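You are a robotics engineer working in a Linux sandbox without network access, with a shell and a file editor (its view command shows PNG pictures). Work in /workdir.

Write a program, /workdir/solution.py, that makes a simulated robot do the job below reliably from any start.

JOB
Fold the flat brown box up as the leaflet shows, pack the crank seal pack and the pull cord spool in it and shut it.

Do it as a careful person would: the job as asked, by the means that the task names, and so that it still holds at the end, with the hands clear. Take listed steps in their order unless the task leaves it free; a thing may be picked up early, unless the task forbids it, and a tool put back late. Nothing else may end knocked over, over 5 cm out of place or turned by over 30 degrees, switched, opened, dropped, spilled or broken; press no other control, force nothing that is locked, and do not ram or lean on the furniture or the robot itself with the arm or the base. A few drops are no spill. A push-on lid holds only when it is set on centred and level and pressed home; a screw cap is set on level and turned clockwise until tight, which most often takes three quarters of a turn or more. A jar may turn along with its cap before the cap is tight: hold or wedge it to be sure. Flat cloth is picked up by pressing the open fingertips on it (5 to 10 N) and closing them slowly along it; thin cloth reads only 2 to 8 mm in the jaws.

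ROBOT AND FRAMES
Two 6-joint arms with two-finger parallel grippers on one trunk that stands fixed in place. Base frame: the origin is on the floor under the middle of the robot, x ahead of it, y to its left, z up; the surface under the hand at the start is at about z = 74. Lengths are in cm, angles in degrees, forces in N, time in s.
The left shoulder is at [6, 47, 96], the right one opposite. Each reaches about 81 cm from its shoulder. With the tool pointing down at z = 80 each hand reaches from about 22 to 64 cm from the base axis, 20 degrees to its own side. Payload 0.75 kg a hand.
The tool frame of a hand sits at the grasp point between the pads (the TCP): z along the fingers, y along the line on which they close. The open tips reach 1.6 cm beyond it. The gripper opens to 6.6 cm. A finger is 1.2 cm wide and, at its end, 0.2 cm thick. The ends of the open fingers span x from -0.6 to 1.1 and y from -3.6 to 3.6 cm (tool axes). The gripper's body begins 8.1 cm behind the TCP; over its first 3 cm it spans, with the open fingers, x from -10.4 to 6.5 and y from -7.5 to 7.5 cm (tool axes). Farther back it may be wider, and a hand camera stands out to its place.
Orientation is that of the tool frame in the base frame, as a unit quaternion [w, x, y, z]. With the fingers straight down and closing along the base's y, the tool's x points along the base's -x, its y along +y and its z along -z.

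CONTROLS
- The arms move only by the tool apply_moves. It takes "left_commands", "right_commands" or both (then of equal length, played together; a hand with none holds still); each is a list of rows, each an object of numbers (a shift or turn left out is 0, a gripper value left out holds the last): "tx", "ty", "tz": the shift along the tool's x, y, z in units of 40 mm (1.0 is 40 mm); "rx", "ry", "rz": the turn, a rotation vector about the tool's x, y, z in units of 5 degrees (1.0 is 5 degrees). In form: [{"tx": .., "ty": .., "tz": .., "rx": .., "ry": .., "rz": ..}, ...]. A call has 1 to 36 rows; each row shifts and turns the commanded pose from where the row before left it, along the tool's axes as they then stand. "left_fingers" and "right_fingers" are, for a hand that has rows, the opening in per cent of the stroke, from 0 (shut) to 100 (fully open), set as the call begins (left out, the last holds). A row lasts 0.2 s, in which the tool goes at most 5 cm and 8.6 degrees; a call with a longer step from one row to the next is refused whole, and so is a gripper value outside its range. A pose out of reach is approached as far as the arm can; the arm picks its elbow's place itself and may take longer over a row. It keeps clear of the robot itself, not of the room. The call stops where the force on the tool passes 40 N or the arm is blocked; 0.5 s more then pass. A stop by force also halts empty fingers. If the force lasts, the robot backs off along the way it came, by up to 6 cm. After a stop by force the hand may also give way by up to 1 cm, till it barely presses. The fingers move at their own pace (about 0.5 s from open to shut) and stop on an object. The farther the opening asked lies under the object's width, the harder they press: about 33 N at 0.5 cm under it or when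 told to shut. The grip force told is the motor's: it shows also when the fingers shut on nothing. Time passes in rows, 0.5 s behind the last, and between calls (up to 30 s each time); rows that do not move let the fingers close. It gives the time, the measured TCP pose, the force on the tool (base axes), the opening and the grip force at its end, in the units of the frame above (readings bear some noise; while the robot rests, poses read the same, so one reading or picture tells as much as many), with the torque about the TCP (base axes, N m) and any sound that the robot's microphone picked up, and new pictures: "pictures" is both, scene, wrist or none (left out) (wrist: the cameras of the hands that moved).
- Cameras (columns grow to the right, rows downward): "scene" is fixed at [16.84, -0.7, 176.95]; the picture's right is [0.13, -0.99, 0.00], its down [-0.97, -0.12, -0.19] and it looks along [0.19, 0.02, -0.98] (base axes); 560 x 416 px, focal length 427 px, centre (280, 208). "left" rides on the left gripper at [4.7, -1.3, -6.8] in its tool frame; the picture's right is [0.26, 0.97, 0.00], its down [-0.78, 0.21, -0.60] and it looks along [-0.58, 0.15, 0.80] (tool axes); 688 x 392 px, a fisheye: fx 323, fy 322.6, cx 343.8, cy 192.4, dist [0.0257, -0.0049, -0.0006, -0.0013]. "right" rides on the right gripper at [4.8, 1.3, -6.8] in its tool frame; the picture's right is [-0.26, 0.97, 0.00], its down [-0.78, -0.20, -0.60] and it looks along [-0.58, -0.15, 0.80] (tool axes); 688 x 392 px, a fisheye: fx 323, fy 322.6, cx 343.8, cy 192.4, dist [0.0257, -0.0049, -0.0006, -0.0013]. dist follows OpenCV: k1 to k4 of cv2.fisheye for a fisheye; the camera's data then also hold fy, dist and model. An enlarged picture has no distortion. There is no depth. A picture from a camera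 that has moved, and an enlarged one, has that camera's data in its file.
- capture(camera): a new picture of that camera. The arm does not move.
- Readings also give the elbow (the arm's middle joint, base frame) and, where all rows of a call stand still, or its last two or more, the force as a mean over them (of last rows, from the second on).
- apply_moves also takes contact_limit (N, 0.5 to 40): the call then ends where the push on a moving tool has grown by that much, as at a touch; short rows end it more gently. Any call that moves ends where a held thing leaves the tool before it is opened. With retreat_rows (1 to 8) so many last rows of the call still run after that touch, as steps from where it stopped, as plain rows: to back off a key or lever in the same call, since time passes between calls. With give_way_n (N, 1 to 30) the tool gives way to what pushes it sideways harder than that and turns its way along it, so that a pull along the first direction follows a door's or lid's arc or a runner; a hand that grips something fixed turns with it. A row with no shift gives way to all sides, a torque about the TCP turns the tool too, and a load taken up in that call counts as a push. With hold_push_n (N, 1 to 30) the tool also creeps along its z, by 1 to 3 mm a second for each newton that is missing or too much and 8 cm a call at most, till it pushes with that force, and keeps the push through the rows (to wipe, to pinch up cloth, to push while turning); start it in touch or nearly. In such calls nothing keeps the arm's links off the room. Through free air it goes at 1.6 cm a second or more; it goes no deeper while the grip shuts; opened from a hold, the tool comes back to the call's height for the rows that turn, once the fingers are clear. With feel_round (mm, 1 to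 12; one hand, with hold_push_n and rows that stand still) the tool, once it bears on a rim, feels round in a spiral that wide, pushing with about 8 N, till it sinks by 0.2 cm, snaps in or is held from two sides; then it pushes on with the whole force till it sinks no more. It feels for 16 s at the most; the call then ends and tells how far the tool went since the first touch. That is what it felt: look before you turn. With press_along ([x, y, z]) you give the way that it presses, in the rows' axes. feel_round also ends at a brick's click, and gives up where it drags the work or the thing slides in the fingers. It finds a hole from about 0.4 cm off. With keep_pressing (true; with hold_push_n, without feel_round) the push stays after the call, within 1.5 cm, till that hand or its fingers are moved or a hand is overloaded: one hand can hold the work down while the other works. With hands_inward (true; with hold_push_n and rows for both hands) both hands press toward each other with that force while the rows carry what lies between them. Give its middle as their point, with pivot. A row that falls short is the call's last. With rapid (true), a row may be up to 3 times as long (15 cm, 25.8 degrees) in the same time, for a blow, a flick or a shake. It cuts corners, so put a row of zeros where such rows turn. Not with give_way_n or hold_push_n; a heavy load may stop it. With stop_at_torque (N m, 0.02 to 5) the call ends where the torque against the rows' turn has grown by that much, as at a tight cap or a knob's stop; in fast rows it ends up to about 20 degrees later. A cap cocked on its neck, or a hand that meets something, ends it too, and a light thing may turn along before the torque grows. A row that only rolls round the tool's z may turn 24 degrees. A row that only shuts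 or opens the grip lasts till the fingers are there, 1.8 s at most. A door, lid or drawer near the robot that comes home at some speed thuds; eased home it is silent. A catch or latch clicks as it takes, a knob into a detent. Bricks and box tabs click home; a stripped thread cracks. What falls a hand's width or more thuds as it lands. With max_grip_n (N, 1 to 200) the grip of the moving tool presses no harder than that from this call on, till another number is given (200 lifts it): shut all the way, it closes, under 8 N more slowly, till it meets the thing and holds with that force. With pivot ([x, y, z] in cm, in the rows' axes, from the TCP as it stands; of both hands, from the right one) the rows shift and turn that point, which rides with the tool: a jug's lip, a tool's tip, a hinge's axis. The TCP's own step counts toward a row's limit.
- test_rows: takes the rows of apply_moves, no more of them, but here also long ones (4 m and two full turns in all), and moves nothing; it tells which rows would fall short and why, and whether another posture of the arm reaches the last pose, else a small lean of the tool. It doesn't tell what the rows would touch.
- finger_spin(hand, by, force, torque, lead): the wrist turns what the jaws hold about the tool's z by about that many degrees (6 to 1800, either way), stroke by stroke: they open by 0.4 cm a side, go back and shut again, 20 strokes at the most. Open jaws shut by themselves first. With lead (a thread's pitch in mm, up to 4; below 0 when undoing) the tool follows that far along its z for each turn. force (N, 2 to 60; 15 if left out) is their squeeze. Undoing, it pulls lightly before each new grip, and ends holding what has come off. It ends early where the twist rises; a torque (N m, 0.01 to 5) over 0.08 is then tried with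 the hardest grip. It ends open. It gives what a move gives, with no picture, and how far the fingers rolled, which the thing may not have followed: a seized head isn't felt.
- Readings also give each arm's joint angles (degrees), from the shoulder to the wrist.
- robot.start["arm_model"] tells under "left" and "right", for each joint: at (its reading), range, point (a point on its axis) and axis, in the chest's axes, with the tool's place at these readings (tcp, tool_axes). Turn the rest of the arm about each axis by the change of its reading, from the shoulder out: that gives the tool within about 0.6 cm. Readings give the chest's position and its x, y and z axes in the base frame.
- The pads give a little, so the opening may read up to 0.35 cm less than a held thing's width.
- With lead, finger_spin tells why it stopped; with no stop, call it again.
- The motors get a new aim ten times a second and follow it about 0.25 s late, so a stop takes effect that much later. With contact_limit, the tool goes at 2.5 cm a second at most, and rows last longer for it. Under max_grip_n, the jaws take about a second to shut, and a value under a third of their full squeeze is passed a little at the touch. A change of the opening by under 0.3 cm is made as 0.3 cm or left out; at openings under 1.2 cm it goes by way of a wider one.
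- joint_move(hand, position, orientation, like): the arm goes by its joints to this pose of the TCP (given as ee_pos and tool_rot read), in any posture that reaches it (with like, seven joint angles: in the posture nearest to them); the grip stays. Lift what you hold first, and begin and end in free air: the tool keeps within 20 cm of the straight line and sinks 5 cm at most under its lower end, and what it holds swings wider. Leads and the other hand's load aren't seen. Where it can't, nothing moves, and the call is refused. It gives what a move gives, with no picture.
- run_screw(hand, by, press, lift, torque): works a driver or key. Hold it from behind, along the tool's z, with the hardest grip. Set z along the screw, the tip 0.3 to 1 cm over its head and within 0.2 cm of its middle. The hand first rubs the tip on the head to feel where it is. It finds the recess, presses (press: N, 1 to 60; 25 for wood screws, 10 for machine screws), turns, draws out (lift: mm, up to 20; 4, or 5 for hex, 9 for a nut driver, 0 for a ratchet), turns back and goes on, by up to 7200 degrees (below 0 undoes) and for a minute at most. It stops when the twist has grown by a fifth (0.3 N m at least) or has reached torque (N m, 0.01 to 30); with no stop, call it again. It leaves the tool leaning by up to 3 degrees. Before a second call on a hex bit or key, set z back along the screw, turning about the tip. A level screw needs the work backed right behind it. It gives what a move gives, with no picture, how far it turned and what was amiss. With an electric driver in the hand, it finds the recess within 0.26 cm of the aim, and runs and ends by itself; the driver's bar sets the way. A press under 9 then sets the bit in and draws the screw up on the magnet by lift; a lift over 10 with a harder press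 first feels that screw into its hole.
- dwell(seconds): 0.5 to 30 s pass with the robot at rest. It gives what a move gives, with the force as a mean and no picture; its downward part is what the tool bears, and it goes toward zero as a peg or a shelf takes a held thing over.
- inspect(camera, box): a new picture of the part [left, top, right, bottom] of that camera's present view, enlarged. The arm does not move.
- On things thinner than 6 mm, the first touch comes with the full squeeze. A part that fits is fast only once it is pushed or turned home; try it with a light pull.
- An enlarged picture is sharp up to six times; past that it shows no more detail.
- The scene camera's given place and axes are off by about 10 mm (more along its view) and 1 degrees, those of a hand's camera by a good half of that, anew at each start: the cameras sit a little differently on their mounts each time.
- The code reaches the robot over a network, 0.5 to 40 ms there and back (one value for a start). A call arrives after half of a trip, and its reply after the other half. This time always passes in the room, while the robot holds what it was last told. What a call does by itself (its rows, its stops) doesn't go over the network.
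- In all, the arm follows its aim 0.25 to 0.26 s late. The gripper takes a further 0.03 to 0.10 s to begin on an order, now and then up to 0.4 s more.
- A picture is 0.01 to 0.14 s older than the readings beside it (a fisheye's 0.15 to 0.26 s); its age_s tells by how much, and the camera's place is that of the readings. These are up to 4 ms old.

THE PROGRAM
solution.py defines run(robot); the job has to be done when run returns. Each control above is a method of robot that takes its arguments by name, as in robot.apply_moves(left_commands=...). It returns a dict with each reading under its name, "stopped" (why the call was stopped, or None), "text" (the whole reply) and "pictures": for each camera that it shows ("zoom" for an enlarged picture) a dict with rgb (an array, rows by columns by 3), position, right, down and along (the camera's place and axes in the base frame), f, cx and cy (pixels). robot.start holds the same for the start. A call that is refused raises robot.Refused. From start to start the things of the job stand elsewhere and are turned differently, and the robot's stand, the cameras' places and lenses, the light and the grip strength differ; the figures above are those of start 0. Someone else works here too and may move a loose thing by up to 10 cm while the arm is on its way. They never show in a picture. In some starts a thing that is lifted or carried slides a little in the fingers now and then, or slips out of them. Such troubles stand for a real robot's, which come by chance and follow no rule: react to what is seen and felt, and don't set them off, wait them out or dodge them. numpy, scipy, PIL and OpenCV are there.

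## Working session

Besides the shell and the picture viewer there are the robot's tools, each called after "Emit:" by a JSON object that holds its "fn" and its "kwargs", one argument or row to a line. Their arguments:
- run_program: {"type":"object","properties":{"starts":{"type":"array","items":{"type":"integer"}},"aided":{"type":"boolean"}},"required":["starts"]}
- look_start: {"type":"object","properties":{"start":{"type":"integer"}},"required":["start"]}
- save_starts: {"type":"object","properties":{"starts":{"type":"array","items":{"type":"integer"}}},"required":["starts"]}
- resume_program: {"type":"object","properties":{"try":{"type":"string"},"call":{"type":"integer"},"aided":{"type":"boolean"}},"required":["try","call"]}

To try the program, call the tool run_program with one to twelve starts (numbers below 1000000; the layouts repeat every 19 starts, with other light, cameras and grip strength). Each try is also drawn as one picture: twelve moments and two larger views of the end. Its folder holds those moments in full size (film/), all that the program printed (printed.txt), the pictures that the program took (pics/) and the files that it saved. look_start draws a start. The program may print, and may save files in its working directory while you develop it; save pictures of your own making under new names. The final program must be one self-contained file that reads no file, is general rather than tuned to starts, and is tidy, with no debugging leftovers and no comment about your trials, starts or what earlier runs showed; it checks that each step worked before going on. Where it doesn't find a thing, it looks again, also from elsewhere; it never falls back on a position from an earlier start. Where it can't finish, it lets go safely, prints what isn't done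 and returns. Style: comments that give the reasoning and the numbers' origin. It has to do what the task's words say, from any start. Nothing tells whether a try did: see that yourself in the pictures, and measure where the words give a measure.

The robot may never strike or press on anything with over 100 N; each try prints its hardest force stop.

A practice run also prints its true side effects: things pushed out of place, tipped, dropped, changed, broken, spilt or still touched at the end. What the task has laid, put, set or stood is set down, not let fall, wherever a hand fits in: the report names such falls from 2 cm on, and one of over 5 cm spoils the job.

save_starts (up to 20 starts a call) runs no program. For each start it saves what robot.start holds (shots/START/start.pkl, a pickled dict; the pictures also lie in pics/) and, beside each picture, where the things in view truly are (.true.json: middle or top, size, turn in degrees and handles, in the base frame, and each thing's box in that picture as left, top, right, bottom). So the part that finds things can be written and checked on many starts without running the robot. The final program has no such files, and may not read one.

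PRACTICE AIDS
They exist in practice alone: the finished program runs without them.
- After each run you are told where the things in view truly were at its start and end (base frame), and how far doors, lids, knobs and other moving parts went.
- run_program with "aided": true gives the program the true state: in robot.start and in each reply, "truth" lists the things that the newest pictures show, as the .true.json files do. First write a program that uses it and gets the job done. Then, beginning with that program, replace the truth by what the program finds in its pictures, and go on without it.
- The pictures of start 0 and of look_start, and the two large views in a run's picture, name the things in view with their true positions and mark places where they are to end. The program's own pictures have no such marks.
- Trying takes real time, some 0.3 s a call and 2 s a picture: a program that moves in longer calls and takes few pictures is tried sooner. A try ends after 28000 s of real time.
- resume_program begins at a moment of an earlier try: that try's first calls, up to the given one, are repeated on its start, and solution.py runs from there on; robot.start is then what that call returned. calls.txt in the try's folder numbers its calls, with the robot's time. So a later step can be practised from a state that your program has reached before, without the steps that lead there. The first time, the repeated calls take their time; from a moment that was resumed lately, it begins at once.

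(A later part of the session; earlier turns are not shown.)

Emit:
{"fn": "run_program", "kwargs": {
  "starts": [57,58,63,65,67,71,59,72,31,28,32,37],
  "aided": true
}}

```text
start 57: the program ran to its end; ended at 708 s after 430 calls; force stops 1, the hardest at 43 N; side effects: none; picture: runs/064_start57/film.png
truly, at the start (base frame, cm): flat brown box middle [31.1, 10.9, 74.1], turned -3.0 degrees; crank seal pack middle [32.3, -23.6, 74.9], turned -144.0 degrees; flat brown box inside top [31.1, 11.1, 74.3], turned -3.0 degrees; pull cord spool middle [52.4, -24.4, 75.0], turned -159.0 degrees; flat brown box right side middle [42.7, 10.3, 74.1], turned to -0.0 degrees (shut 90.0, open 0.0); flat brown box front wall middle [30.6, 0.3, 74.1], turned to -0.0 degrees (shut 90.0, open 0.0); flat brown box right front ear middle [42.1, 0.0, 74.1], turned to -0.0 degrees (shut 90.0, open 0.0); flat brown box wall top middle [30.4, -2.9, 74.1], turned to -0.0 degrees (shut 90.0, open 0.0); flat brown box back wall middle [31.7, 21.5, 74.1], turned to -0.0 degrees (shut 90.0, open 0.0); flat brown box inner wall middle [30.2, -6.1, 74.1], turned to -0.0 degrees (shut 90.0, open 0.0); flat brown box right back ear middle [43.2, 20.5, 74.1], turned to 0.0 degrees (shut 90.0, open 0.0); flat brown box left side middle [19.6, 11.5, 74.1], turned to -0.0 degrees (shut 90.0, open 0.0); flat brown box left front ear middle [19.0, 1.2, 74.1], turned to -0.0 degrees (shut 90.0, open 0.0); flat brown box left back ear middle [20.1, 21.7, 74.1], turned to 0.0 degrees (shut 90.0, open 0.0); flat brown box lid middle [32.2, 31.5, 74.1], turned to 0.0 degrees (shut 90.0, open 0.0); flat brown box right lid wing middle [42.6, 31.3, 74.1], turned to 0.0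 degrees (shut 90.0, open 0.0)
truly, at the end (base frame, cm): flat brown box middle [38.4, -3.0, 74.1], turned -1.0 degrees; crank seal pack middle [32.3, -23.6, 74.9], turned -144.0 degrees; flat brown box inside top [38.4, -2.8, 74.3], turned -1.0 degrees; pull cord spool middle [52.4, -24.4, 75.0], turned -159.0 degrees; flat brown box lid flap middle [39.1, 27.2, 74.2], turned to 0.2 degrees (shut 90.0, open 0.0); flat brown box inner wall middle [38.1, -12.2, 81.1], turned to 69.8 degrees (shut 90.0, open 0.0); flat brown box wall top middle [38.1, -14.4, 79.0], turned to 21.7 degrees (shut 90.0, open 0.0); flat brown box left lid wing middle [28.5, 18.2, 74.2], turned to 0.3 degrees (shut 90.0, open 0.0); flat brown box lid middle [38.9, 17.6, 74.2], turned to -0.2 degrees (shut 90.0, open 0.0); flat brown box front wall middle [38.1, -12.5, 76.4], turned to 51.5 degrees (shut 90.0, open 0.0); flat brown box left front ear middle [32.5, -10.3, 77.0], turned to 88.3 degrees (shut 90.0, open 0.0); flat brown box right front ear middle [43.8, -10.5, 77.0], turned to 88.9 degrees (shut 90.0, open 0.0); flat brown box right lid wing middle [49.3, 17.7, 74.2], turned to 0.2 degrees (shut 90.0, open 0.0); flat brown box left back ear middle [32.9, 4.6, 77.0], turned to 88.0 degrees (shut 90.0, open 0.0); flat brown box back wall middle [38.6, 7.6, 74.2], turned to 0.1 degrees (shut 90.0, open 0.0)
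truly, parts that move: flat brown box right side turns from 90 (shut) to 0 (open) degrees: -0 at the start, -0 to 157 on the way, 91.1 at the end; flat brown box front wall turns from 90 (shut) to 0 (open) degrees: -0 at the start, -0.3 to 90.5 on the way, 51.5 at the end; flat brown box right front ear turns from 90 (shut) to 0 (open) degrees: -0 at the start, -64.6 to 155.1 on the way, 88.9 at the end; flat brown box wall top turns from 90 (shut) to 0 (open) degrees: -0 at the start, -0.6 to 97.3 on the way, 21.7 at the end; flat brown box back wall turns from 90 (shut) to 0 (open) degrees: -0 at the start, -1.9 to 7.5 on the way, 0.1 at the end; flat brown box inner wall turns from 90 (shut) to 0 (open) degrees: -0 at the start, -0 to 118.4 on the way, 69.8 at the end; flat brown box right back ear turns from 90 (shut) to 0 (open) degrees: 0 at the start, -64.5 to 153.7 on the way, 88 at the end; flat brown box left side turns from 90 (shut) to 0 (open) degrees: -0 at the start, -0 to 155.3 on the way, 91.1 at the end
Trouble: the right hand was stopped (stopped in row 3 (right hand): the force on the tool passed its limit at 43 N (the readings are from after the stop); the commanded pose is now the measured one)
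Trouble: the right hand was stopped (stopped in row 5 (right hand): the arm was blocked; the commanded pose is now the measured one)
Trouble: failed to roll the front wall over the ears
Not done: roll the front wall over the ears; lift the lid's edge; stand the back wall up; turn up the far wing; fold in the far wing; turn up the near wing; fold in the near wing; fold in the lid's flap; pack the crank seal pack; pack the pull cord spool; shut the lid

start 58: the program ran to its end; ended at 942 s after 561 calls; force stops 0; side effects: none; picture: runs/064_start58/film.png
truly, at the start (base frame, cm): flat brown box middle [32.0, 11.5, 74.1], turned 2.0 degrees; crank seal pack middle [30.2, -30.9, 74.9], turned -1.0 degrees; flat brown box inside top [32.0, 11.6, 74.3], turned 2.0 degrees; pull cord spool middle [34.4, -18.1, 75.0], turned -73.0 degrees; flat brown box front wall middle [32.4, 0.9, 74.1], turned to -0.0 degrees (shut 90.0, open 0.0); flat brown box right side middle [43.6, 11.8, 74.1], turned to -0.0 degrees (shut 90.0, open 0.0); flat brown box wall top middle [32.4, -2.3, 74.1], turned to -0.0 degrees (shut 90.0, open 0.0); flat brown box right front ear middle [43.9, 1.5, 74.1], turned to -0.0 degrees (shut 90.0, open 0.0); flat brown box back wall middle [31.7, 22.0, 74.1], turned to -0.0 degrees (shut 90.0, open 0.0); flat brown box left side middle [20.5, 11.1, 74.1], turned to -0.0 degrees (shut 90.0, open 0.0); flat brown box inner wall middle [32.5, -5.5, 74.1], turned to -0.0 degrees (shut 90.0, open 0.0); flat brown box left front ear middle [20.8, 0.9, 74.1], turned to -0.0 degrees (shut 90.0, open 0.0); flat brown box right back ear middle [43.3, 22.1, 74.1], turned to 0.0 degrees (shut 90.0, open 0.0); flat brown box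 left back ear middle [20.2, 21.4, 74.1], turned to 0.0 degrees (shut 90.0, open 0.0); flat brown box lid middle [31.4, 32.1, 74.1], turned to 0.0 degrees (shut 90.0, open 0.0); flat brown box right lid wing middle [41.8, 32.7, 74.1], turned to 0.0 degrees (shut 90.0, open 0.0)
truly, at the end (base frame, cm): flat brown box inside top [35.9, 0.0, 74.3], turned -11.0 degrees; flat brown box left back ear middle [31.7, 8.1, 77.1], turned to 89.5 degrees (shut 90.0, open 0.0); flat brown box left lid wing middle [27.9, 1.8, 77.5], turned to 89.9 degrees (shut 90.0, open 0.0); flat brown box left side middle [27.3, 1.5, 77.1], turned to 89.9 degrees (shut 90.0, open 0.0); flat brown box wall top middle [34.4, -7.4, 80.0], turned to 80.2 degrees (shut 90.0, open 0.0); flat brown box front wall middle [34.3, -7.7, 77.1], turned to 89.6 degrees (shut 90.0, open 0.0); flat brown box inner wall middle [34.5, -7.0, 77.2], turned to 99.0 degrees (shut 90.0, open 0.0); flat brown box back wall middle [37.3, 7.4, 77.1], turned to 88.0 degrees (shut 90.0, open 0.0); flat brown box lid middle [36.0, 0.5, 79.7], turned to 94.2 degrees (shut 90.0, open 0.0)
truly, parts that move: flat brown box front wall turns from 90 (shut) to 0 (open) degrees: -0 at the start, -0.5 to 90.5 on the way, 89.6 at the end; flat brown box right side turns from 90 (shut) to 0 (open) degrees: -0 at the start, -0 to 156.7 on the way, 89.9 at the end; flat brown box wall top turns from 90 (shut) to 0 (open) degrees: -0 at the start, -0.6 to 97.2 on the way, 80.2 at the end; flat brown box right front ear turns from 90 (shut) to 0 (open) degrees: -0 at the start, -63.7 to 153.5 on the way, 89.6 at the end; flat brown box back wall turns from 90 (shut) to 0 (open) degrees: -0 at the start, -0.8 to 90.4 on the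 way, 88 at the end; flat brown box left side turns from 90 (shut) to 0 (open) degrees: -0 at the start, -0 to 156.8 on the way, 89.9 at the end; flat brown box inner wall turns from 90 (shut) to 0 (open) degrees: -0 at the start, -0 to 111.3 on the way, 99 at the end; flat brown box left front ear turns from 90 (shut) to 0 (open) degrees: -0 at the start, -64.1 to 155.9 on the way, 89.6 at the end
The box is folded, packed and shut.

start 63: the program ran to its end; ended at 869 s after 552 calls; force stops 2, the hardest at 41 N; side effects: none; picture: runs/064_start63/film.png
truly, at the start (base frame, cm): flat brown box middle [28.7, 2.8, 74.1], turned -16.0 degrees; crank seal pack middle [52.1, -11.7, 74.9], turned 59.0 degrees; flat brown box inside top [28.7, 2.9, 74.3], turned -16.0 degrees; pull cord spool middle [45.9, -24.3, 75.0], turned 31.0 degrees; flat brown box right front ear middle [36.9, -10.3, 74.1], turned to -0.0 degrees (shut 90.0, open 0.0); flat brown box inner wall middle [23.9, -13.6, 74.1], turned to -0.0 degrees (shut 90.0, open 0.0); flat brown box back wall middle [31.6, 12.9, 74.1], turned to -0.0 degrees (shut 90.0, open 0.0); flat brown box wall top middle [24.8, -10.5, 74.1], turned to -0.0 degrees (shut 90.0, open 0.0); flat brown box right back ear middle [42.6, 9.4, 74.1], turned to 0.0 degrees (shut 90.0, open 0.0); flat brown box front wall middle [25.7, -7.4, 74.1], turned to -0.0 degrees (shut 90.0, open 0.0); flat brown box right side middle [39.8, -0.5, 74.1], turned to -0.0 degrees (shut 90.0, open 0.0); flat brown box lid middle [34.5, 22.6, 74.1], turned to 0.0 degrees (shut 90.0, open 0.0); flat brown box right lid wing middle [44.5, 20.0, 74.1], turned to 0.0 degrees (shut 90.0, open 0.0); flat brown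 box left back ear middle [20.5, 15.8, 74.1], turned to 0.0 degrees (shut 90.0, open 0.0); flat brown box left side middle [17.6, 6.0, 74.1], turned to -0.0 degrees (shut 90.0, open 0.0); flat brown box left lid wing middle [24.6, 25.8, 74.1], turned to 0.0 degrees (shut 90.0, open 0.0)
truly, at the end (base frame, cm): flat brown box middle [33.6, 1.7, 74.1], turned 4.0 degrees; crank seal pack middle [52.1, -11.7, 74.9], turned 59.0 degrees; flat brown box inside top [33.6, 1.9, 74.3], turned 4.0 degrees; pull cord spool middle [45.9, -24.3, 75.0], turned 31.0 degrees; flat brown box lid flap middle [31.4, 31.9, 74.2], turned to 0.2 degrees (shut 90.0, open 0.0); flat brown box lid middle [32.1, 22.3, 74.2], turned to -0.1 degrees (shut 90.0, open 0.0); flat brown box left lid wing middle [21.7, 21.9, 74.2], turned to 0.2 degrees (shut 90.0, open 0.0); flat brown box right lid wing middle [42.5, 23.4, 74.2], turned to 0.2 degrees (shut 90.0, open 0.0); flat brown box wall top middle [34.5, -9.6, 79.0], turned to 25.9 degrees (shut 90.0, open 0.0); flat brown box inner wall middle [34.3, -7.3, 81.0], turned to 68.0 degrees (shut 90.0, open 0.0); leaflet middle [59.5, 25.7, 87.3], turned -87.0 degrees; flat brown box left back ear middle [27.4, 8.8, 77.0], turned to 86.5 degrees (shut 90.0, open 0.0); flat brown box back wall middle [32.9, 12.3, 74.2], turned to 0.0 degrees (shut 90.0, open 0.0); flat brown box right back ear middle [38.8, 9.6, 77.0], turned to 87.5 degrees (shut 90.0, open 0.0); flat brown box front wall middle [34.3, -7.7, 76.4], turned to 51.5 degrees (shut 90.0, open 0.0); flat brown box left front ear middle [28.5, -6.0, 77.0], turned to 88.9 degrees (shut 90.0, open 0.0)
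truly, parts that move: flat brown box right front ear turns from 90 (shut) to 0 (open) degrees: -0 at the start, -59.5 to 153.3 on the way, 87.8 at the end; flat brown box inner wall turns from 90 (shut) to 0 (open) degrees: -0 at the start, -0 to 116.9 on the way, 68 at the end; flat brown box back wall turns from 90 (shut) to 0 (open) degrees: -0 at the start, -2.5 to 5.8 on the way, 0 at the end; flat brown box wall top turns from 90 (shut) to 0 (open) degrees: -0 at the start, -0.6 to 97.7 on the way, 25.9 at the end; flat brown box right back ear turns from 90 (shut) to 0 (open) degrees: 0 at the start, -59.5 to 153 on the way, 87.5 at the end; flat brown box front wall turns from 90 (shut) to 0 (open) degrees: -0 at the start, -0.5 to 90.5 on the way, 51.5 at the end; flat brown box right side turns from 90 (shut) to 0 (open) degrees: -0 at the start, -0 to 155.4 on the way, 90.6 at the end; flat brown box lid turns from 90 (shut) to 0 (open) degrees: 0 at the start, -1.3 to 0.9 on the way, -0.1 at the end
Trouble: the right hand was stopped (out of reach)
Trouble: the right hand was stopped (out of reach)
Trouble: the right hand was stopped (stopped in row 3 (right hand): the force on the tool passed its limit at 41 N (the readings are from after the stop); the commanded pose is now the measured one)
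Trouble: the right hand was stopped (stopped in row 5 (right hand): the force on the tool passed its limit at 40 N (the readings are from after the stop); the commanded pose is now the measured one)
Trouble: the right hand was stopped (stopped in row 5 (right hand): the arm was blocked; the commanded pose is now the measured one)
Trouble: failed to roll the front wall over the ears
Not done: roll the front wall over the ears; lift the lid's edge; stand the back wall up; turn up the far wing; fold in the far wing; turn up the near wing; fold in the near wing; fold in the lid's flap; pack the crank seal pack; pack the pull cord spool; shut the lid

start 65: the program ran to its end; ended at 933 s after 543 calls; force stops 0; side effects: none; picture: runs/064_start65/film.png
truly, at the start (base frame, cm): flat brown box middle [28.1, 8.7, 74.1], turned -37.0 degrees; crank seal pack middle [34.2, -18.2, 74.9], turned -53.0 degrees; flat brown box inside top [28.2, 8.8, 74.3], turned -37.0 degrees; pull cord spool middle [47.6, -17.6, 75.0], turned 134.0 degrees; flat brown box back wall middle [34.4, 17.1, 74.1], turned to -0.0 degrees (shut 90.0, open 0.0); flat brown box right back ear middle [43.5, 10.0, 74.1], turned to 0.0 degrees (shut 90.0, open 0.0); flat brown box lid middle [40.4, 25.2, 74.1], turned to -0.0 degrees (shut 90.0, open 0.0); flat brown box right lid wing middle [48.9, 19.3, 74.1], turned to 0.0 degrees (shut 90.0, open 0.0); flat brown box right side middle [37.4, 1.8, 74.1], turned to -0.0 degrees (shut 90.0, open 0.0); flat brown box left back ear middle [24.9, 23.8, 74.1], turned to 0.0 degrees (shut 90.0, open 0.0); flat brown box left lid wing middle [32.2, 31.7, 74.1], turned to 0.0 degrees (shut 90.0, open 0.0); flat brown box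 right front ear middle [31.2, -6.5, 74.1], turned to -0.0 degrees (shut 90.0, open 0.0); flat brown box lid flap middle [46.1, 32.9, 74.1], turned to 0.0 degrees (shut 90.0, open 0.0); flat brown box left side middle [18.8, 15.5, 74.1], turned to -0.0 degrees (shut 90.0, open 0.0); flat brown box front wall middle [21.8, 0.2, 74.1], turned to -0.0 degrees (shut 90.0, open 0.0); leaflet middle [68.4, 24.4, 87.3], turned -102.0 degrees
truly, at the end (base frame, cm): flat brown box inside top [38.1, 0.6, 74.3], turned 0.0 degrees; flat brown box wall top middle [38.1, -6.9, 80.0], turned to 79.8 degrees (shut 90.0, open 0.0); flat brown box left back ear middle [32.4, 7.8, 77.1], turned to 89.8 degrees (shut 90.0, open 0.0); flat brown box back wall middle [38.1, 8.2, 77.1], turned to 88.0 degrees (shut 90.0, open 0.0); flat brown box front wall middle [38.1, -7.2, 77.1], turned to 89.6 degrees (shut 90.0, open 0.0); flat brown box inner wall middle [38.1, -6.5, 77.2], turned to 99.4 degrees (shut 90.0, open 0.0)
truly, parts that move: flat brown box back wall turns from 90 (shut) to 0 (open) degrees: -0 at the start, -0.7 to 90.4 on the way, 88 at the end; flat brown box right back ear turns from 90 (shut) to 0 (open) degrees: 0 at the start, -69.4 to 153.1 on the way, 89.4 at the end; flat brown box lid turns from 90 (shut) to 0 (open) degrees: -0 at the start, -1.9 to 94.5 on the way, 94.5 at the end; flat brown box right lid wing turns from 90 (shut) to 0 (open) degrees: 0 at the start, -0.1 to 164.9 on the way, 95.2 at the end; flat brown box right side turns from 90 (shut) to 0 (open) degrees: -0 at the start, -0 to 158.4 on the way, 89.7 at the end; flat brown box left back ear turns from 90 (shut) to 0 (open) degrees: 0 at the start, -48.8 to 154.9 on the way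, 89.8 at the end; flat brown box left lid wing turns from 90 (shut) to 0 (open) degrees: 0 at the start, -0.2 to 159.9 on the way, 92.9 at the end; flat brown box right front ear turns from 90 (shut) to 0 (open) degrees: -0 at the start, -69.5 to 153.1 on the way, 89.6 at the end
The box is folded, packed and shut.

start 67: the program ran to its end; ended at 906 s after 524 calls; force stops 0; side effects: none; picture: runs/064_start67/film.png
truly, at the start (base frame, cm): flat brown box middle [47.7, 7.9, 74.1], turned -23.0 degrees; crank seal pack middle [43.1, -22.4, 74.9], turned 102.0 degrees; flat brown box inside top [47.7, 8.1, 74.3], turned -23.0 degrees; pull cord spool middle [54.1, -19.8, 75.0], turned 163.0 degrees; flat brown box inner wall middle [40.9, -7.7, 74.1], turned to -0.0 degrees (shut 90.0, open 0.0); flat brown box left side middle [37.1, 12.5, 74.1], turned to -0.0 degrees (shut 90.0, open 0.0); flat brown box left front ear middle [33.0, 3.1, 74.1], turned to -0.0 degrees (shut 90.0, open 0.0); flat brown box wall top middle [42.2, -4.7, 74.1], turned to -0.0 degrees (shut 90.0, open 0.0); flat brown box left back ear middle [41.1, 21.9, 74.1], turned to 0.0 degrees (shut 90.0, open 0.0); flat brown box front wall middle [43.5, -1.8, 74.1], turned to -0.0 degrees (shut 90.0, open 0.0); flat brown box right front ear middle [54.2, -6.1, 74.1], turned to -0.0 degrees (shut 90.0, open 0.0); flat brown box back wall middle [51.9, 17.7, 74.1], turned to -0.0 degrees (shut 90.0, open 0.0); flat brown box left lid wing middle [46.4, 31.3, 74.1], turned to 0.0 degrees (shut 90.0, open 0.0); flat brown box right side middle [58.3, 3.4, 74.1], turned to -0.0 degrees (shut 90.0, open 0.0); flat brown box lid middle [55.9, 26.9, 74.1],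 turned to 0.0 degrees (shut 90.0, open 0.0); flat brown box right back ear middle [62.3, 12.8, 74.1], turned to 0.0 degrees (shut 90.0, open 0.0)
truly, at the end (base frame, cm): flat brown box middle [40.4, -4.4, 74.1], turned -3.0 degrees; flat brown box inside top [40.4, -4.2, 74.3], turned -3.0 degrees; flat brown box wall top middle [40.1, -11.7, 80.0], turned to 80.6 degrees (shut 90.0, open 0.0); flat brown box front wall middle [40.1, -12.1, 77.1], turned to 89.6 degrees (shut 90.0, open 0.0); flat brown box inner wall middle [40.1, -11.4, 77.2], turned to 98.6 degrees (shut 90.0, open 0.0); flat brown box lid flap middle [40.1, -10.9, 77.0], turned to 85.8 degrees (shut 90.0, open 0.0); flat brown box left back ear middle [35.1, 3.2, 77.1], turned to 89.5 degrees (shut 90.0, open 0.0); flat brown box lid middle [40.5, -3.7, 79.7], turned to 94.0 degrees (shut 90.0, open 0.0); flat brown box left lid wing middle [32.4, -3.6, 77.5], turned to 93.6 degrees (shut 90.0, open 0.0); flat brown box left side middle [31.8, -4.0, 77.1], turned to 89.9 degrees (shut 90.0, open 0.0)
truly, parts that move: flat brown box inner wall turns from 90 (shut) to 0 (open) degrees: -0 at the start, -0 to 112.1 on the way, 98.6 at the end; flat brown box left side turns from 90 (shut) to 0 (open) degrees: -0 at the start, -0 to 152.4 on the way, 89.9 at the end; flat brown box left front ear turns from 90 (shut) to 0 (open) degrees: -0 at the start, -49.5 to 152.4 on the way, 89.6 at the end; flat brown box wall top turns from 90 (shut) to 0 (open) degrees: -0 at the start, -0.5 to 97.2 on the way, 80.6 at the end; flat brown box left back ear turns from 90 (shut) to 0 (open) degrees: 0 at the start, -49.4 to 156 on the way, 89.5 at the end; flat brown box front wall turns from 90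 (shut) to 0 (open) degrees: -0 at the start, -0 to 90.5 on the way, 89.6 at the end; flat brown box right front ear turns from 90 (shut) to 0 (open) degrees: -0 at the start, -69.3 to 155.1 on the way, 89.6 at the end; flat brown box back wall turns from 90 (shut) to 0 (open) degrees: -0 at the start, -1.2 to 90.4 on the way, 88 at the end
The box is folded, packed and shut.

start 71: the program ran to its end; ended at 1111 s after 651 calls; force stops 0; side effects: none; picture: runs/064_start71/film.png
truly, at the start (base frame, cm): flat brown box middle [26.8, 15.3, 74.1], turned 3.0 degrees; crank seal pack middle [44.5, -11.4, 74.9], turned 90.0 degrees; flat brown box inside top [26.8, 15.5, 74.3], turned 3.0 degrees; pull cord spool middle [51.0, 2.1, 75.0], turned 105.0 degrees; flat brown box right back ear middle [37.9, 26.1, 74.1], turned to 0.0 degrees (shut 90.0, open 0.0); flat brown box back wall middle [26.3, 25.9, 74.1], turned to -0.0 degrees (shut 90.0, open 0.0); flat brown box right side middle [38.3, 15.9, 74.1], turned to -0.0 degrees (shut 90.0, open 0.0); flat brown box right lid wing middle [36.2, 36.8, 74.1], turned to 0.0 degrees (shut 90.0, open 0.0); flat brown box lid middle [25.9, 35.9, 74.1], turned to 0.0 degrees (shut 90.0, open 0.0); flat brown box inner wall middle [27.6, -1.7, 74.1], turned to -0.0 degrees (shut 90.0, open 0.0); flat brown box wall top middle [27.4, 1.5, 74.1], turned to -0.0 degrees (shut 90.0, open 0.0); flat brown box front wall middle [27.3, 4.8, 74.1], turned to -0.0 degrees (shut 90.0, open 0.0); flat brown box left back ear middle [14.8, 25.1, 74.1], turned to 0.0 degrees (shut 90.0, open 0.0); flat brown box left lid wing middle [15.4, 35.8, 74.1], turned to 0.0 degrees (shut 90.0, open 0.0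); flat brown box right front ear middle [38.8, 5.6, 74.1], turned to -0.0 degrees (shut 90.0, open 0.0); flat brown box left side middle [15.2, 14.8, 74.1], turned to -0.0 degrees (shut 90.0, open 0.0)
truly, at the end (base frame, cm): flat brown box middle [37.0, -4.0, 74.1], turned -10.0 degrees; flat brown box inside top [37.0, -3.9, 74.3], turned -10.0 degrees; flat brown box wall top middle [35.7, -11.3, 80.0], turned to 80.8 degrees (shut 90.0, open 0.0); flat brown box front wall middle [35.7, -11.6, 77.1], turned to 89.6 degrees (shut 90.0, open 0.0); flat brown box inner wall middle [35.8, -10.9, 77.2], turned to 98.4 degrees (shut 90.0, open 0.0); flat brown box lid flap middle [35.9, -10.5, 77.0], turned to 85.8 degrees (shut 90.0, open 0.0); leaflet middle [62.8, 30.6, 87.3], turned -77.0 degrees; flat brown box lid middle [37.1, -3.4, 79.7], turned to 94.0 degrees (shut 90.0, open 0.0); flat brown box left back ear middle [32.6, 4.2, 77.1], turned to 89.5 degrees (shut 90.0, open 0.0)
truly, parts that move: flat brown box right back ear turns from 90 (shut) to 0 (open) degrees: 0 at the start, -64.6 to 153.4 on the way, 89.4 at the end; flat brown box back wall turns from 90 (shut) to 0 (open) degrees: -0 at the start, -0.7 to 90.4 on the way, 87.9 at the end; flat brown box right side turns from 90 (shut) to 0 (open) degrees: -0 at the start, -0 to 157 on the way, 89.8 at the end; flat brown box right lid wing turns from 90 (shut) to 0 (open) degrees: 0 at the start, 0 to 163.7 on the way, 95.3 at the end; flat brown box lid turns from 90 (shut) to 0 (open) degrees: 0 at the start, -4.6 to 94 on the way, 94 at the end; flat brown box inner wall turns from 90 (shut) to 0 (open) degrees: -0 at the start, -0 to 110.6 on the way, 98.4 at the end; flat brown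 box wall top turns from 90 (shut) to 0 (open) degrees: -0 at the start, -0.5 to 97.5 on the way, 80.8 at the end; flat brown box front wall turns from 90 (shut) to 0 (open) degrees: -0 at the start, -2.9 to 90.5 on the way, 89.6 at the end
The box is folded, packed and shut.

start 59: the program ran to its end; ended at 1071 s after 620 calls; force stops 0; side effects: none; picture: runs/064_start59/film.png
truly, at the start (base frame, cm): flat brown box middle [44.1, 25.6, 74.1], turned 21.0 degrees; crank seal pack middle [28.1, -4.4, 74.9], turned 32.0 degrees; flat brown box inside top [44.1, 25.7, 74.3], turned 21.0 degrees; pull cord spool middle [52.5, -3.3, 75.0], turned 89.0 degrees; flat brown box right back ear middle [51.2, 39.3, 74.1], turned to 0.0 degrees (shut 90.0, open 0.0); flat brown box back wall middle [40.3, 35.4, 74.1], turned to -0.0 degrees (shut 90.0, open 0.0); flat brown box right lid wing middle [46.3, 48.9, 74.1], turned to 0.0 degrees (shut 90.0, open 0.0); flat brown box lid middle [36.7, 44.8, 74.1], turned to 0.0 degrees (shut 90.0, open 0.0); flat brown box right side middle [54.9, 29.7, 74.1], turned to -0.0 degrees (shut 90.0, open 0.0); leaflet middle [71.0, 40.0, 87.3], turned -90.0 degrees; flat brown box left back ear middle [29.7, 31.0, 74.1], turned to 0.0 degrees (shut 90.0, open 0.0); flat brown box left lid wing middle [26.9, 41.3, 74.1], turned to 0.0 degrees (shut 90.0, open 0.0); flat brown box lid flap middle [33.2, 53.7, 74.1], turned to 0.0 degrees (shut 90.0, open 0.0); flat brown box left side middle [33.4, 21.4, 74.1], turned to -0.0 degrees (shut 90.0, open 0.0); flat brown box right front ear middle [58.6, 20.2, 74.1], turned to -0.0 degrees (shut 90.0, open 0.0); flat brown box front wall middle [48.0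, 15.7, 74.1], turned to -0.0 degrees (shut 90.0, open 0.0)
truly, at the end (base frame, cm): flat brown box inside top [38.4, 2.0, 74.3], turned -3.0 degrees; flat brown box left back ear middle [33.0, 9.4, 77.1], turned to 89.5 degrees (shut 90.0, open 0.0); flat brown box wall top middle [38.0, -5.5, 80.0], turned to 80.5 degrees (shut 90.0, open 0.0); flat brown box back wall middle [38.7, 9.6, 77.1], turned to 87.9 degrees (shut 90.0, open 0.0); flat brown box front wall middle [38.0, -5.9, 77.1], turned to 89.6 degrees (shut 90.0, open 0.0); flat brown box inner wall middle [38.0, -5.2, 77.2], turned to 98.7 degrees (shut 90.0, open 0.0); flat brown box lid middle [38.4, 2.5, 79.7], turned to 94.0 degrees (shut 90.0, open 0.0)
truly, parts that move: flat brown box right back ear turns from 90 (shut) to 0 (open) degrees: 0 at the start, -65.2 to 152.4 on the way, 89.4 at the end; flat brown box back wall turns from 90 (shut) to 0 (open) degrees: -0 at the start, -1.4 to 90.4 on the way, 87.9 at the end; flat brown box right lid wing turns from 90 (shut) to 0 (open) degrees: 0 at the start, 0 to 165.2 on the way, 93.8 at the end; flat brown box lid turns from 90 (shut) to 0 (open) degrees: 0 at the start, -6.8 to 94 on the way, 94 at the end; flat brown box right side turns from 90 (shut) to 0 (open) degrees: -0 at the start, -0 to 157.1 on the way, 89.9 at the end; flat brown box left back ear turns from 90 (shut) to 0 (open) degrees: 0 at the start, -63.4 to 155.8 on the way, 89.5 at the end; flat brown box left lid wing turns from 90 (shut) to 0 (open) degrees: 0 at the start, -0.7 to 158.8 on the way, 91.9 at the end; flat brown box lid flap turns from 90 (shut) to 0 (open) degrees: 0 at the start, 0 to 118.6 on the way, 85.8 at the end
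The box is folded, packed and shut.

start 72: the program ran to its end; ended at 924 s after 556 calls; force stops 0; side effects: none; picture: runs/064_start72/film.png
truly, at the start (base frame, cm): flat brown box middle [42.8, 15.9, 74.1], turned 21.0 degrees; crank seal pack middle [39.6, -17.5, 74.9], turned -28.0 degrees; flat brown box inside top [42.8, 16.0, 74.3], turned 21.0 degrees; pull cord spool middle [53.0, -13.1, 75.0], turned 128.0 degrees; flat brown box back wall middle [39.1, 25.7, 74.1], turned to -0.0 degrees (shut 90.0, open 0.0); flat brown box left back ear middle [28.4, 21.3, 74.1], turned to 0.0 degrees (shut 90.0, open 0.0); flat brown box left side middle [32.0, 11.7, 74.1], turned to -0.0 degrees (shut 90.0, open 0.0); flat brown box right back ear middle [50.0, 29.6, 74.1], turned to 0.0 degrees (shut 90.0, open 0.0); flat brown box right side middle [53.6, 20.0, 74.1], turned to -0.0 degrees (shut 90.0, open 0.0); flat brown box lid middle [35.5, 35.1, 74.1], turned to 0.0 degrees (shut 90.0, open 0.0); flat brown box front wall middle [46.6, 6.0, 74.1], turned to -0.0 degrees (shut 90.0, open 0.0); flat brown box left lid wing middle [25.6, 31.7, 74.1], turned to 0.0 degrees (shut 90.0, open 0.0); flat brown box right lid wing middle [45.1, 39.2, 74.1], turned to 0.0 degrees (shut 90.0, open 0.0); flat brown box left front ear middle [35.7, 2.1, 74.1], turned to -0.0 degrees (shut 90.0, open 0.0); flat brown box wall top middle [47.8, 2.9, 74.1], turned to -0.0 degrees (shut 90.0, open 0.0); flat brown box right front ear middle [57.3, 10.4, 74.1], turned to -0.0 degrees (shut 90.0, open 0.0)
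truly, at the end (base frame, cm): flat brown box inside top [34.0, 0.9, 74.3], turned -9.0 degrees; flat brown box wall top middle [32.9, -6.6, 80.0], turned to 80.6 degrees (shut 90.0, open 0.0); flat brown box left back ear middle [29.5, 8.8, 77.1], turned to 89.8 degrees (shut 90.0, open 0.0); flat brown box back wall middle [35.2, 8.4, 77.1], turned to 88.0 degrees (shut 90.0, open 0.0); flat brown box front wall middle [32.9, -6.9, 77.1], turned to 89.6 degrees (shut 90.0, open 0.0); flat brown box inner wall middle [33.0, -6.2, 77.2], turned to 98.6 degrees (shut 90.0, open 0.0); flat brown box lid middle [34.1, 1.4, 79.7], turned to 94.3 degrees (shut 90.0, open 0.0)
truly, parts that move: flat brown box back wall turns from 90 (shut) to 0 (open) degrees: -0 at the start, -0.9 to 90.4 on the way, 88 at the end; flat brown box left back ear turns from 90 (shut) to 0 (open) degrees: 0 at the start, -48.6 to 155.7 on the way, 89.8 at the end; flat brown box left side turns from 90 (shut) to 0 (open) degrees: -0 at the start, -0 to 152.1 on the way, 89.7 at the end; flat brown box right back ear turns from 90 (shut) to 0 (open) degrees: 0 at the start, -70.7 to 154.1 on the way, 89.4 at the end; flat brown box right side turns from 90 (shut) to 0 (open) degrees: -0 at the start, -0 to 158.8 on the way, 89.9 at the end; flat brown box lid turns from 90 (shut) to 0 (open) degrees: 0 at the start, -5.5 to 94.3 on the way, 94.3 at the end; flat brown box front wall turns from 90 (shut) to 0 (open) degrees: -0 at the start, -1.9 to 90.5 on the way, 89.6 at the end; flat brown box left lid wing turns from 90 (shut) to 0 (open) degrees: 0 at the start, -0.2 to 158 on the way, 91 at the end
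The box is folded, packed and shut.

start 31: the program ran to its end; ended at 911 s after 539 calls; force stops 0; side effects: none; picture: runs/064_start31/film.png
truly, at the start (base frame, cm): flat brown box middle [38.0, 4.9, 74.1], turned 31.0 degrees; crank seal pack middle [41.0, -20.0, 74.9], turned -10.0 degrees; flat brown box inside top [37.9, 5.0, 74.3], turned 31.0 degrees; pull cord spool middle [46.1, -29.5, 75.0], turned -60.0 degrees; flat brown box left side middle [28.1, -1.1, 74.1], turned to -0.0 degrees (shut 90.0, open 0.0); flat brown box left back ear middle [22.8, 7.7, 74.1], turned to 0.0 degrees (shut 90.0, open 0.0); flat brown box back wall middle [32.5, 14.0, 74.1], turned to -0.0 degrees (shut 90.0, open 0.0); flat brown box left front ear middle [33.4, -9.9, 74.1], turned to -0.0 degrees (shut 90.0, open 0.0); flat brown box front wall middle [43.4, -4.2, 74.1], turned to -0.0 degrees (shut 90.0, open 0.0); flat brown box left lid wing middle [18.3, 17.5, 74.1], turned to 0.0 degrees (shut 90.0, open 0.0); flat brown box inner wall middle [46.8, -9.7, 74.1], turned to -0.0 degrees (shut 90.0, open 0.0); flat brown box lid middle [27.4, 22.6, 74.1], turned to -0.0 degrees (shut 90.0, open 0.0); flat brown box wall top middle [45.1, -6.9, 74.1], turned to -0.0 degrees (shut 90.0, open 0.0); flat brown box right side middle [47.9, 10.9, 74.1], turned to -0.0 degrees (shut 90.0, open 0.0); flat brown box right back ear middle [42.6, 19.6, 74.1], turned to 0.0 degrees (shut 90.0, open 0.0); flat brown box right front ear middle [53.2, 2.1, 74.1], turned to -0.0 degrees (shut 90.0, open 0.0)
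truly, at the end (base frame, cm): flat brown box inside top [38.1, -0.7, 74.3], turned -2.0 degrees; flat brown box wall top middle [37.8, -8.2, 80.0], turned to 81.6 degrees (shut 90.0, open 0.0); flat brown box front wall middle [37.7, -8.6, 77.1], turned to 89.6 degrees (shut 90.0, open 0.0); flat brown box inner wall middle [37.8, -7.9, 77.2], turned to 97.8 degrees (shut 90.0, open 0.0); flat brown box lid flap middle [37.8, -7.4, 77.0], turned to 85.6 degrees (shut 90.0, open 0.0); flat brown box left back ear middle [32.7, 6.7, 77.1], turned to 89.7 degrees (shut 90.0, open 0.0); flat brown box back wall middle [38.4, 6.9, 77.1], turned to 87.9 degrees (shut 90.0, open 0.0)
truly, parts that move: flat brown box left side turns from 90 (shut) to 0 (open) degrees: -0 at the start, -0 to 141.9 on the way, 89.6 at the end; flat brown box left back ear turns from 90 (shut) to 0 (open) degrees: 0 at the start, -60.5 to 155.9 on the way, 89.7 at the end; flat brown box back wall turns from 90 (shut) to 0 (open) degrees: -0 at the start, -1.5 to 90.4 on the way, 87.9 at the end; flat brown box left front ear turns from 90 (shut) to 0 (open) degrees: -0 at the start, -14.6 to 155.8 on the way, 89.6 at the end; flat brown box front wall turns from 90 (shut) to 0 (open) degrees: -0 at the start, -1.8 to 90.7 on the way, 89.6 at the end; flat brown box left lid wing turns from 90 (shut) to 0 (open) degrees: 0 at the start, -0.1 to 156.9 on the way, 90.1 at the end; flat brown box inner wall turns from 90 (shut) to 0 (open) degrees: -0 at the start, -0 to 109.9 on the way, 97.8 at the end; flat brown box lid turns from 90 (shut) to 0 (open) degrees: -0 at the start, -2.5 to 94.1 on the way, 94.1 at the end
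The box is folded, packed and shut.

start 28: the program ran to its end; ended at 869 s after 533 calls; force stops 0; side effects: none; picture: runs/064_start28/film.png
truly, at the start (base frame, cm): flat brown box middle [34.0, -1.9, 74.1], turned -17.0 degrees; crank seal pack middle [52.0, -24.9, 74.9], turned -6.0 degrees; flat brown box inside top [34.0, -1.7, 74.3], turned -17.0 degrees; pull cord spool middle [25.4, -29.8, 75.0], turned -65.0 degrees; flat brown box left side middle [22.9, 1.4, 74.1], turned to -0.0 degrees (shut 90.0, open 0.0); flat brown box left back ear middle [25.8, 11.3, 74.1], turned to 0.0 degrees (shut 90.0, open 0.0); flat brown box back wall middle [37.0, 8.3, 74.1], turned to -0.0 degrees (shut 90.0, open 0.0); flat brown box left front ear middle [20.0, -8.4, 74.1], turned to -0.0 degrees (shut 90.0, open 0.0); flat brown box front wall middle [30.9, -12.0, 74.1], turned to -0.0 degrees (shut 90.0, open 0.0); flat brown box wall top middle [30.0, -15.1, 74.1], turned to -0.0 degrees (shut 90.0, open 0.0); flat brown box right side middle [45.1, -5.2, 74.1], turned to -0.0 degrees (shut 90.0, open 0.0); flat brown box inner wall middle [29.1, -18.2, 74.1], turned to -0.0 degrees (shut 90.0, open 0.0); flat brown box right back ear middle [48.0, 4.6, 74.1], turned to 0.0 degrees (shut 90.0, open 0.0); flat brown box lid middle [39.9, 17.9, 74.1], turned to 0.0 degrees (shut 90.0, open 0.0); flat brown box left lid wing middle [30.0, 21.2, 74.1], turned to 0.0 degrees (shut 90.0, open 0.0); flat brown box right front ear middle [42.1, -15.0, 74.1], turned to -0.0 degrees (shut 90.0, open 0.0)
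truly, at the end (base frame, cm): flat brown box inside top [36.3, 0.9, 74.3], turned -9.0 degrees; flat brown box wall top middle [35.1, -6.6, 80.0], turned to 80.9 degrees (shut 90.0, open 0.0); flat brown box left back ear middle [31.8, 8.9, 77.1], turned to 89.5 degrees (shut 90.0, open 0.0); flat brown box back wall middle [37.5, 8.4, 77.1], turned to 88.0 degrees (shut 90.0, open 0.0); flat brown box front wall middle [35.1, -6.9, 77.1], turned to 89.6 degrees (shut 90.0, open 0.0); flat brown box inner wall middle [35.2, -6.2, 77.2], turned to 98.3 degrees (shut 90.0, open 0.0)
truly, parts that move: flat brown box left side turns from 90 (shut) to 0 (open) degrees: -0 at the start, -0 to 153.2 on the way, 89.8 at the end; flat brown box left back ear turns from 90 (shut) to 0 (open) degrees: 0 at the start, -52.3 to 154.7 on the way, 89.5 at the end; flat brown box back wall turns from 90 (shut) to 0 (open) degrees: -0 at the start, -1 to 90.4 on the way, 88 at the end; flat brown box left front ear turns from 90 (shut) to 0 (open) degrees: -0 at the start, -52.3 to 154.1 on the way, 89.6 at the end; flat brown box front wall turns from 90 (shut) to 0 (open) degrees: -0 at the start, -0.1 to 90.5 on the way, 89.6 at the end; flat brown box wall top turns from 90 (shut) to 0 (open) degrees: -0 at the start, -0.5 to 97.3 on the way, 80.9 at the end; flat brown box right side turns from 90 (shut) to 0 (open) degrees: -0 at the start, -0 to 158.2 on the way, 89.9 at the end; flat brown box inner wall turns from 90 (shut) to 0 (open) degrees: -0 at the start, -0 to 111 on the way, 98.3 at the end
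The box is folded, packed and shut.

start 32: the program ran to its end; ended at 954 s after 584 calls; force stops 0; side effects: none; picture: runs/064_start32/film.png
truly, at the start (base frame, cm): flat brown box middle [42.2, 2.8, 74.1], turned 15.0 degrees; crank seal pack middle [49.2, -23.1, 74.9], turned -154.0 degrees; flat brown box inside top [42.2, 3.0, 74.3], turned 15.0 degrees; pull cord spool middle [30.8, -18.2, 75.0], turned -35.0 degrees; flat brown box left back ear middle [28.4, 9.6, 74.1], turned to 0.0 degrees (shut 90.0, open 0.0); flat brown box back wall middle [39.4, 13.0, 74.1], turned to -0.0 degrees (shut 90.0, open 0.0); flat brown box left lid wing middle [26.6, 20.3, 74.1], turned to 0.0 degrees (shut 90.0, open 0.0); flat brown box lid middle [36.7, 22.7, 74.1], turned to 0.0 degrees (shut 90.0, open 0.0); flat brown box left side middle [31.1, -0.3, 74.1], turned to -0.0 degrees (shut 90.0, open 0.0); flat brown box left front ear middle [33.8, -10.1, 74.1], turned to -0.0 degrees (shut 90.0, open 0.0); flat brown box right back ear middle [50.6, 15.8, 74.1], turned to 0.0 degrees (shut 90.0, open 0.0); flat brown box right lid wing middle [46.7, 25.8, 74.1], turned to 0.0 degrees (shut 90.0, open 0.0); flat brown box inner wall middle [46.8, -13.6, 74.1], turned to -0.0 degrees (shut 90.0, open 0.0); flat brown box wall top middle [45.9, -10.5, 74.1], turned to -0.0 degrees (shut 90.0, open 0.0); flat brown box lid flap middle [34.2, 31.9, 74.1], turned to 0.0 degrees (shut 90.0, open 0.0); flat brown box front wall middle [45.1, -7.4, 74.1], turned to -0.0 degrees (shut 90.0, open 0.0)
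truly, at the end (base frame, cm): flat brown box inside top [40.5, -1.3, 74.3], turned -2.0 degrees; flat brown box wall top middle [40.3, -8.9, 80.0], turned to 81.1 degrees (shut 90.0, open 0.0); flat brown box front wall middle [40.3, -9.2, 77.1], turned to 89.6 degrees (shut 90.0, open 0.0); flat brown box inner wall middle [40.3, -8.5, 77.2], turned to 98.1 degrees (shut 90.0, open 0.0); flat brown box left back ear middle [35.1, 6.0, 77.1], turned to 89.5 degrees (shut 90.0, open 0.0); flat brown box back wall middle [40.8, 6.3, 77.1], turned to 88.0 degrees (shut 90.0, open 0.0)
truly, parts that move: flat brown box left back ear turns from 90 (shut) to 0 (open) degrees: 0 at the start, -50.3 to 155.4 on the way, 89.5 at the end; flat brown box back wall turns from 90 (shut) to 0 (open) degrees: -0 at the start, -0.8 to 90.4 on the way, 88 at the end; flat brown box left lid wing turns from 90 (shut) to 0 (open) degrees: 0 at the start, 0 to 160.4 on the way, 90.2 at the end; flat brown box lid turns from 90 (shut) to 0 (open) degrees: 0 at the start, -9.8 to 94.7 on the way, 94.6 at the end; flat brown box left side turns from 90 (shut) to 0 (open) degrees: -0 at the start, -0 to 152.6 on the way, 89.8 at the end; flat brown box left front ear turns from 90 (shut) to 0 (open) degrees: -0 at the start, -50.3 to 155.4 on the way, 89.6 at the end; flat brown box right back ear turns from 90 (shut) to 0 (open) degrees: 0 at the start, -51.9 to 153.9 on the way, 89.4 at the end; flat brown box right lid wing turns from 90 (shut) to 0 (open) degrees: 0 at the start, 0 to 162.3 on the way, 91.4 at the end
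Trouble: carrying the pull cord spool was stopped (stopped in row 7 (right hand): the held thing left the tool; the commanded pose is now the measured one)
The box is folded, packed and shut.

start 37: the program ran to its end; ended at 987 s after 602 calls; force stops 0; side effects: none; picture: runs/064_start37/film.png
truly, at the start (base frame, cm): flat brown box middle [28.3, -0.2, 74.1], turned -16.0 degrees; crank seal pack middle [28.8, -37.7, 74.9], turned 62.0 degrees; flat brown box inside top [28.3, 0.0, 74.3], turned -16.0 degrees; pull cord spool middle [48.5, -20.9, 75.0], turned -107.0 degrees; flat brown box back wall middle [31.1, 10.0, 74.1], turned to -0.0 degrees (shut 90.0, open 0.0); flat brown box right back ear middle [42.2, 6.6, 74.1], turned to 0.0 degrees (shut 90.0, open 0.0); flat brown box right side middle [39.4, -3.3, 74.1], turned to -0.0 degrees (shut 90.0, open 0.0); flat brown box lid middle [33.9, 19.7, 74.1], turned to 0.0 degrees (shut 90.0, open 0.0); flat brown box right lid wing middle [44.0, 17.2, 74.1], turned to 0.0 degrees (shut 90.0, open 0.0); flat brown box right front ear middle [36.6, -13.2, 74.1], turned to -0.0 degrees (shut 90.0, open 0.0); flat brown box front wall middle [25.4, -10.3, 74.1], turned to -0.0 degrees (shut 90.0, open 0.0); flat brown box left back ear middle [19.9, 12.9, 74.1], turned to 0.0 degrees (shut 90.0, open 0.0); flat brown box left side middle [17.1, 3.0, 74.1], turned to -0.0 degrees (shut 90.0, open 0.0); flat brown box wall top middle [24.5, -13.4, 74.1], turned to -0.0 degrees (shut 90.0, open 0.0); leaflet middle [64.2, 6.3, 87.3], turned -93.0 degrees; flat brown box left lid wing middle [24.0, 22.9, 74.1], turned to 0.0 degrees (shut 90.0, open 0.0)
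truly, at the end (base frame, cm): flat brown box middle [36.4, 0.3, 74.1], turned -13.0 degrees; flat brown box inside top [36.5, 0.5, 74.3], turned -13.0 degrees; flat brown box wall top middle [34.8, -6.9, 80.0], turned to 80.6 degrees (shut 90.0, open 0.0); flat brown box front wall middle [34.7, -7.2, 77.1], turned to 89.6 degrees (shut 90.0, open 0.0); flat brown box back wall middle [38.2, 7.9, 77.1], turned to 87.9 degrees (shut 90.0, open 0.0); flat brown box inner wall middle [34.8, -6.5, 77.2], turned to 98.6 degrees (shut 90.0, open 0.0); flat brown box lid flap middle [34.9, -6.1, 77.1], turned to 86.0 degrees (shut 90.0, open 0.0)
truly, parts that move: flat brown box back wall turns from 90 (shut) to 0 (open) degrees: -0 at the start, -1.4 to 90.4 on the way, 87.9 at the end; flat brown box right back ear turns from 90 (shut) to 0 (open) degrees: 0 at the start, -65 to 153.1 on the way, 89.4 at the end; flat brown box right side turns from 90 (shut) to 0 (open) degrees: -0 at the start, -0 to 157.1 on the way, 90 at the end; flat brown box lid turns from 90 (shut) to 0 (open) degrees: 0 at the start, -4.5 to 93.8 on the way, 93.8 at the end; flat brown box right lid wing turns from 90 (shut) to 0 (open) degrees: 0 at the start, -0.2 to 161.7 on the way, 90.5 at the end; flat brown box right front ear turns from 90 (shut) to 0 (open) degrees: -0 at the start, -65 to 152.6 on the way, 89.6 at the end; flat brown box front wall turns from 90 (shut) to 0 (open) degrees: -0 at the start, -1.3 to 90.5 on the way, 89.6 at the end; flat brown box left back ear turns from 90 (shut) to 0 (open) degrees: 0 at the start, -51.8 to 155.6 on the way, 89.4 at the end
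The box is folded, packed and shut.
```

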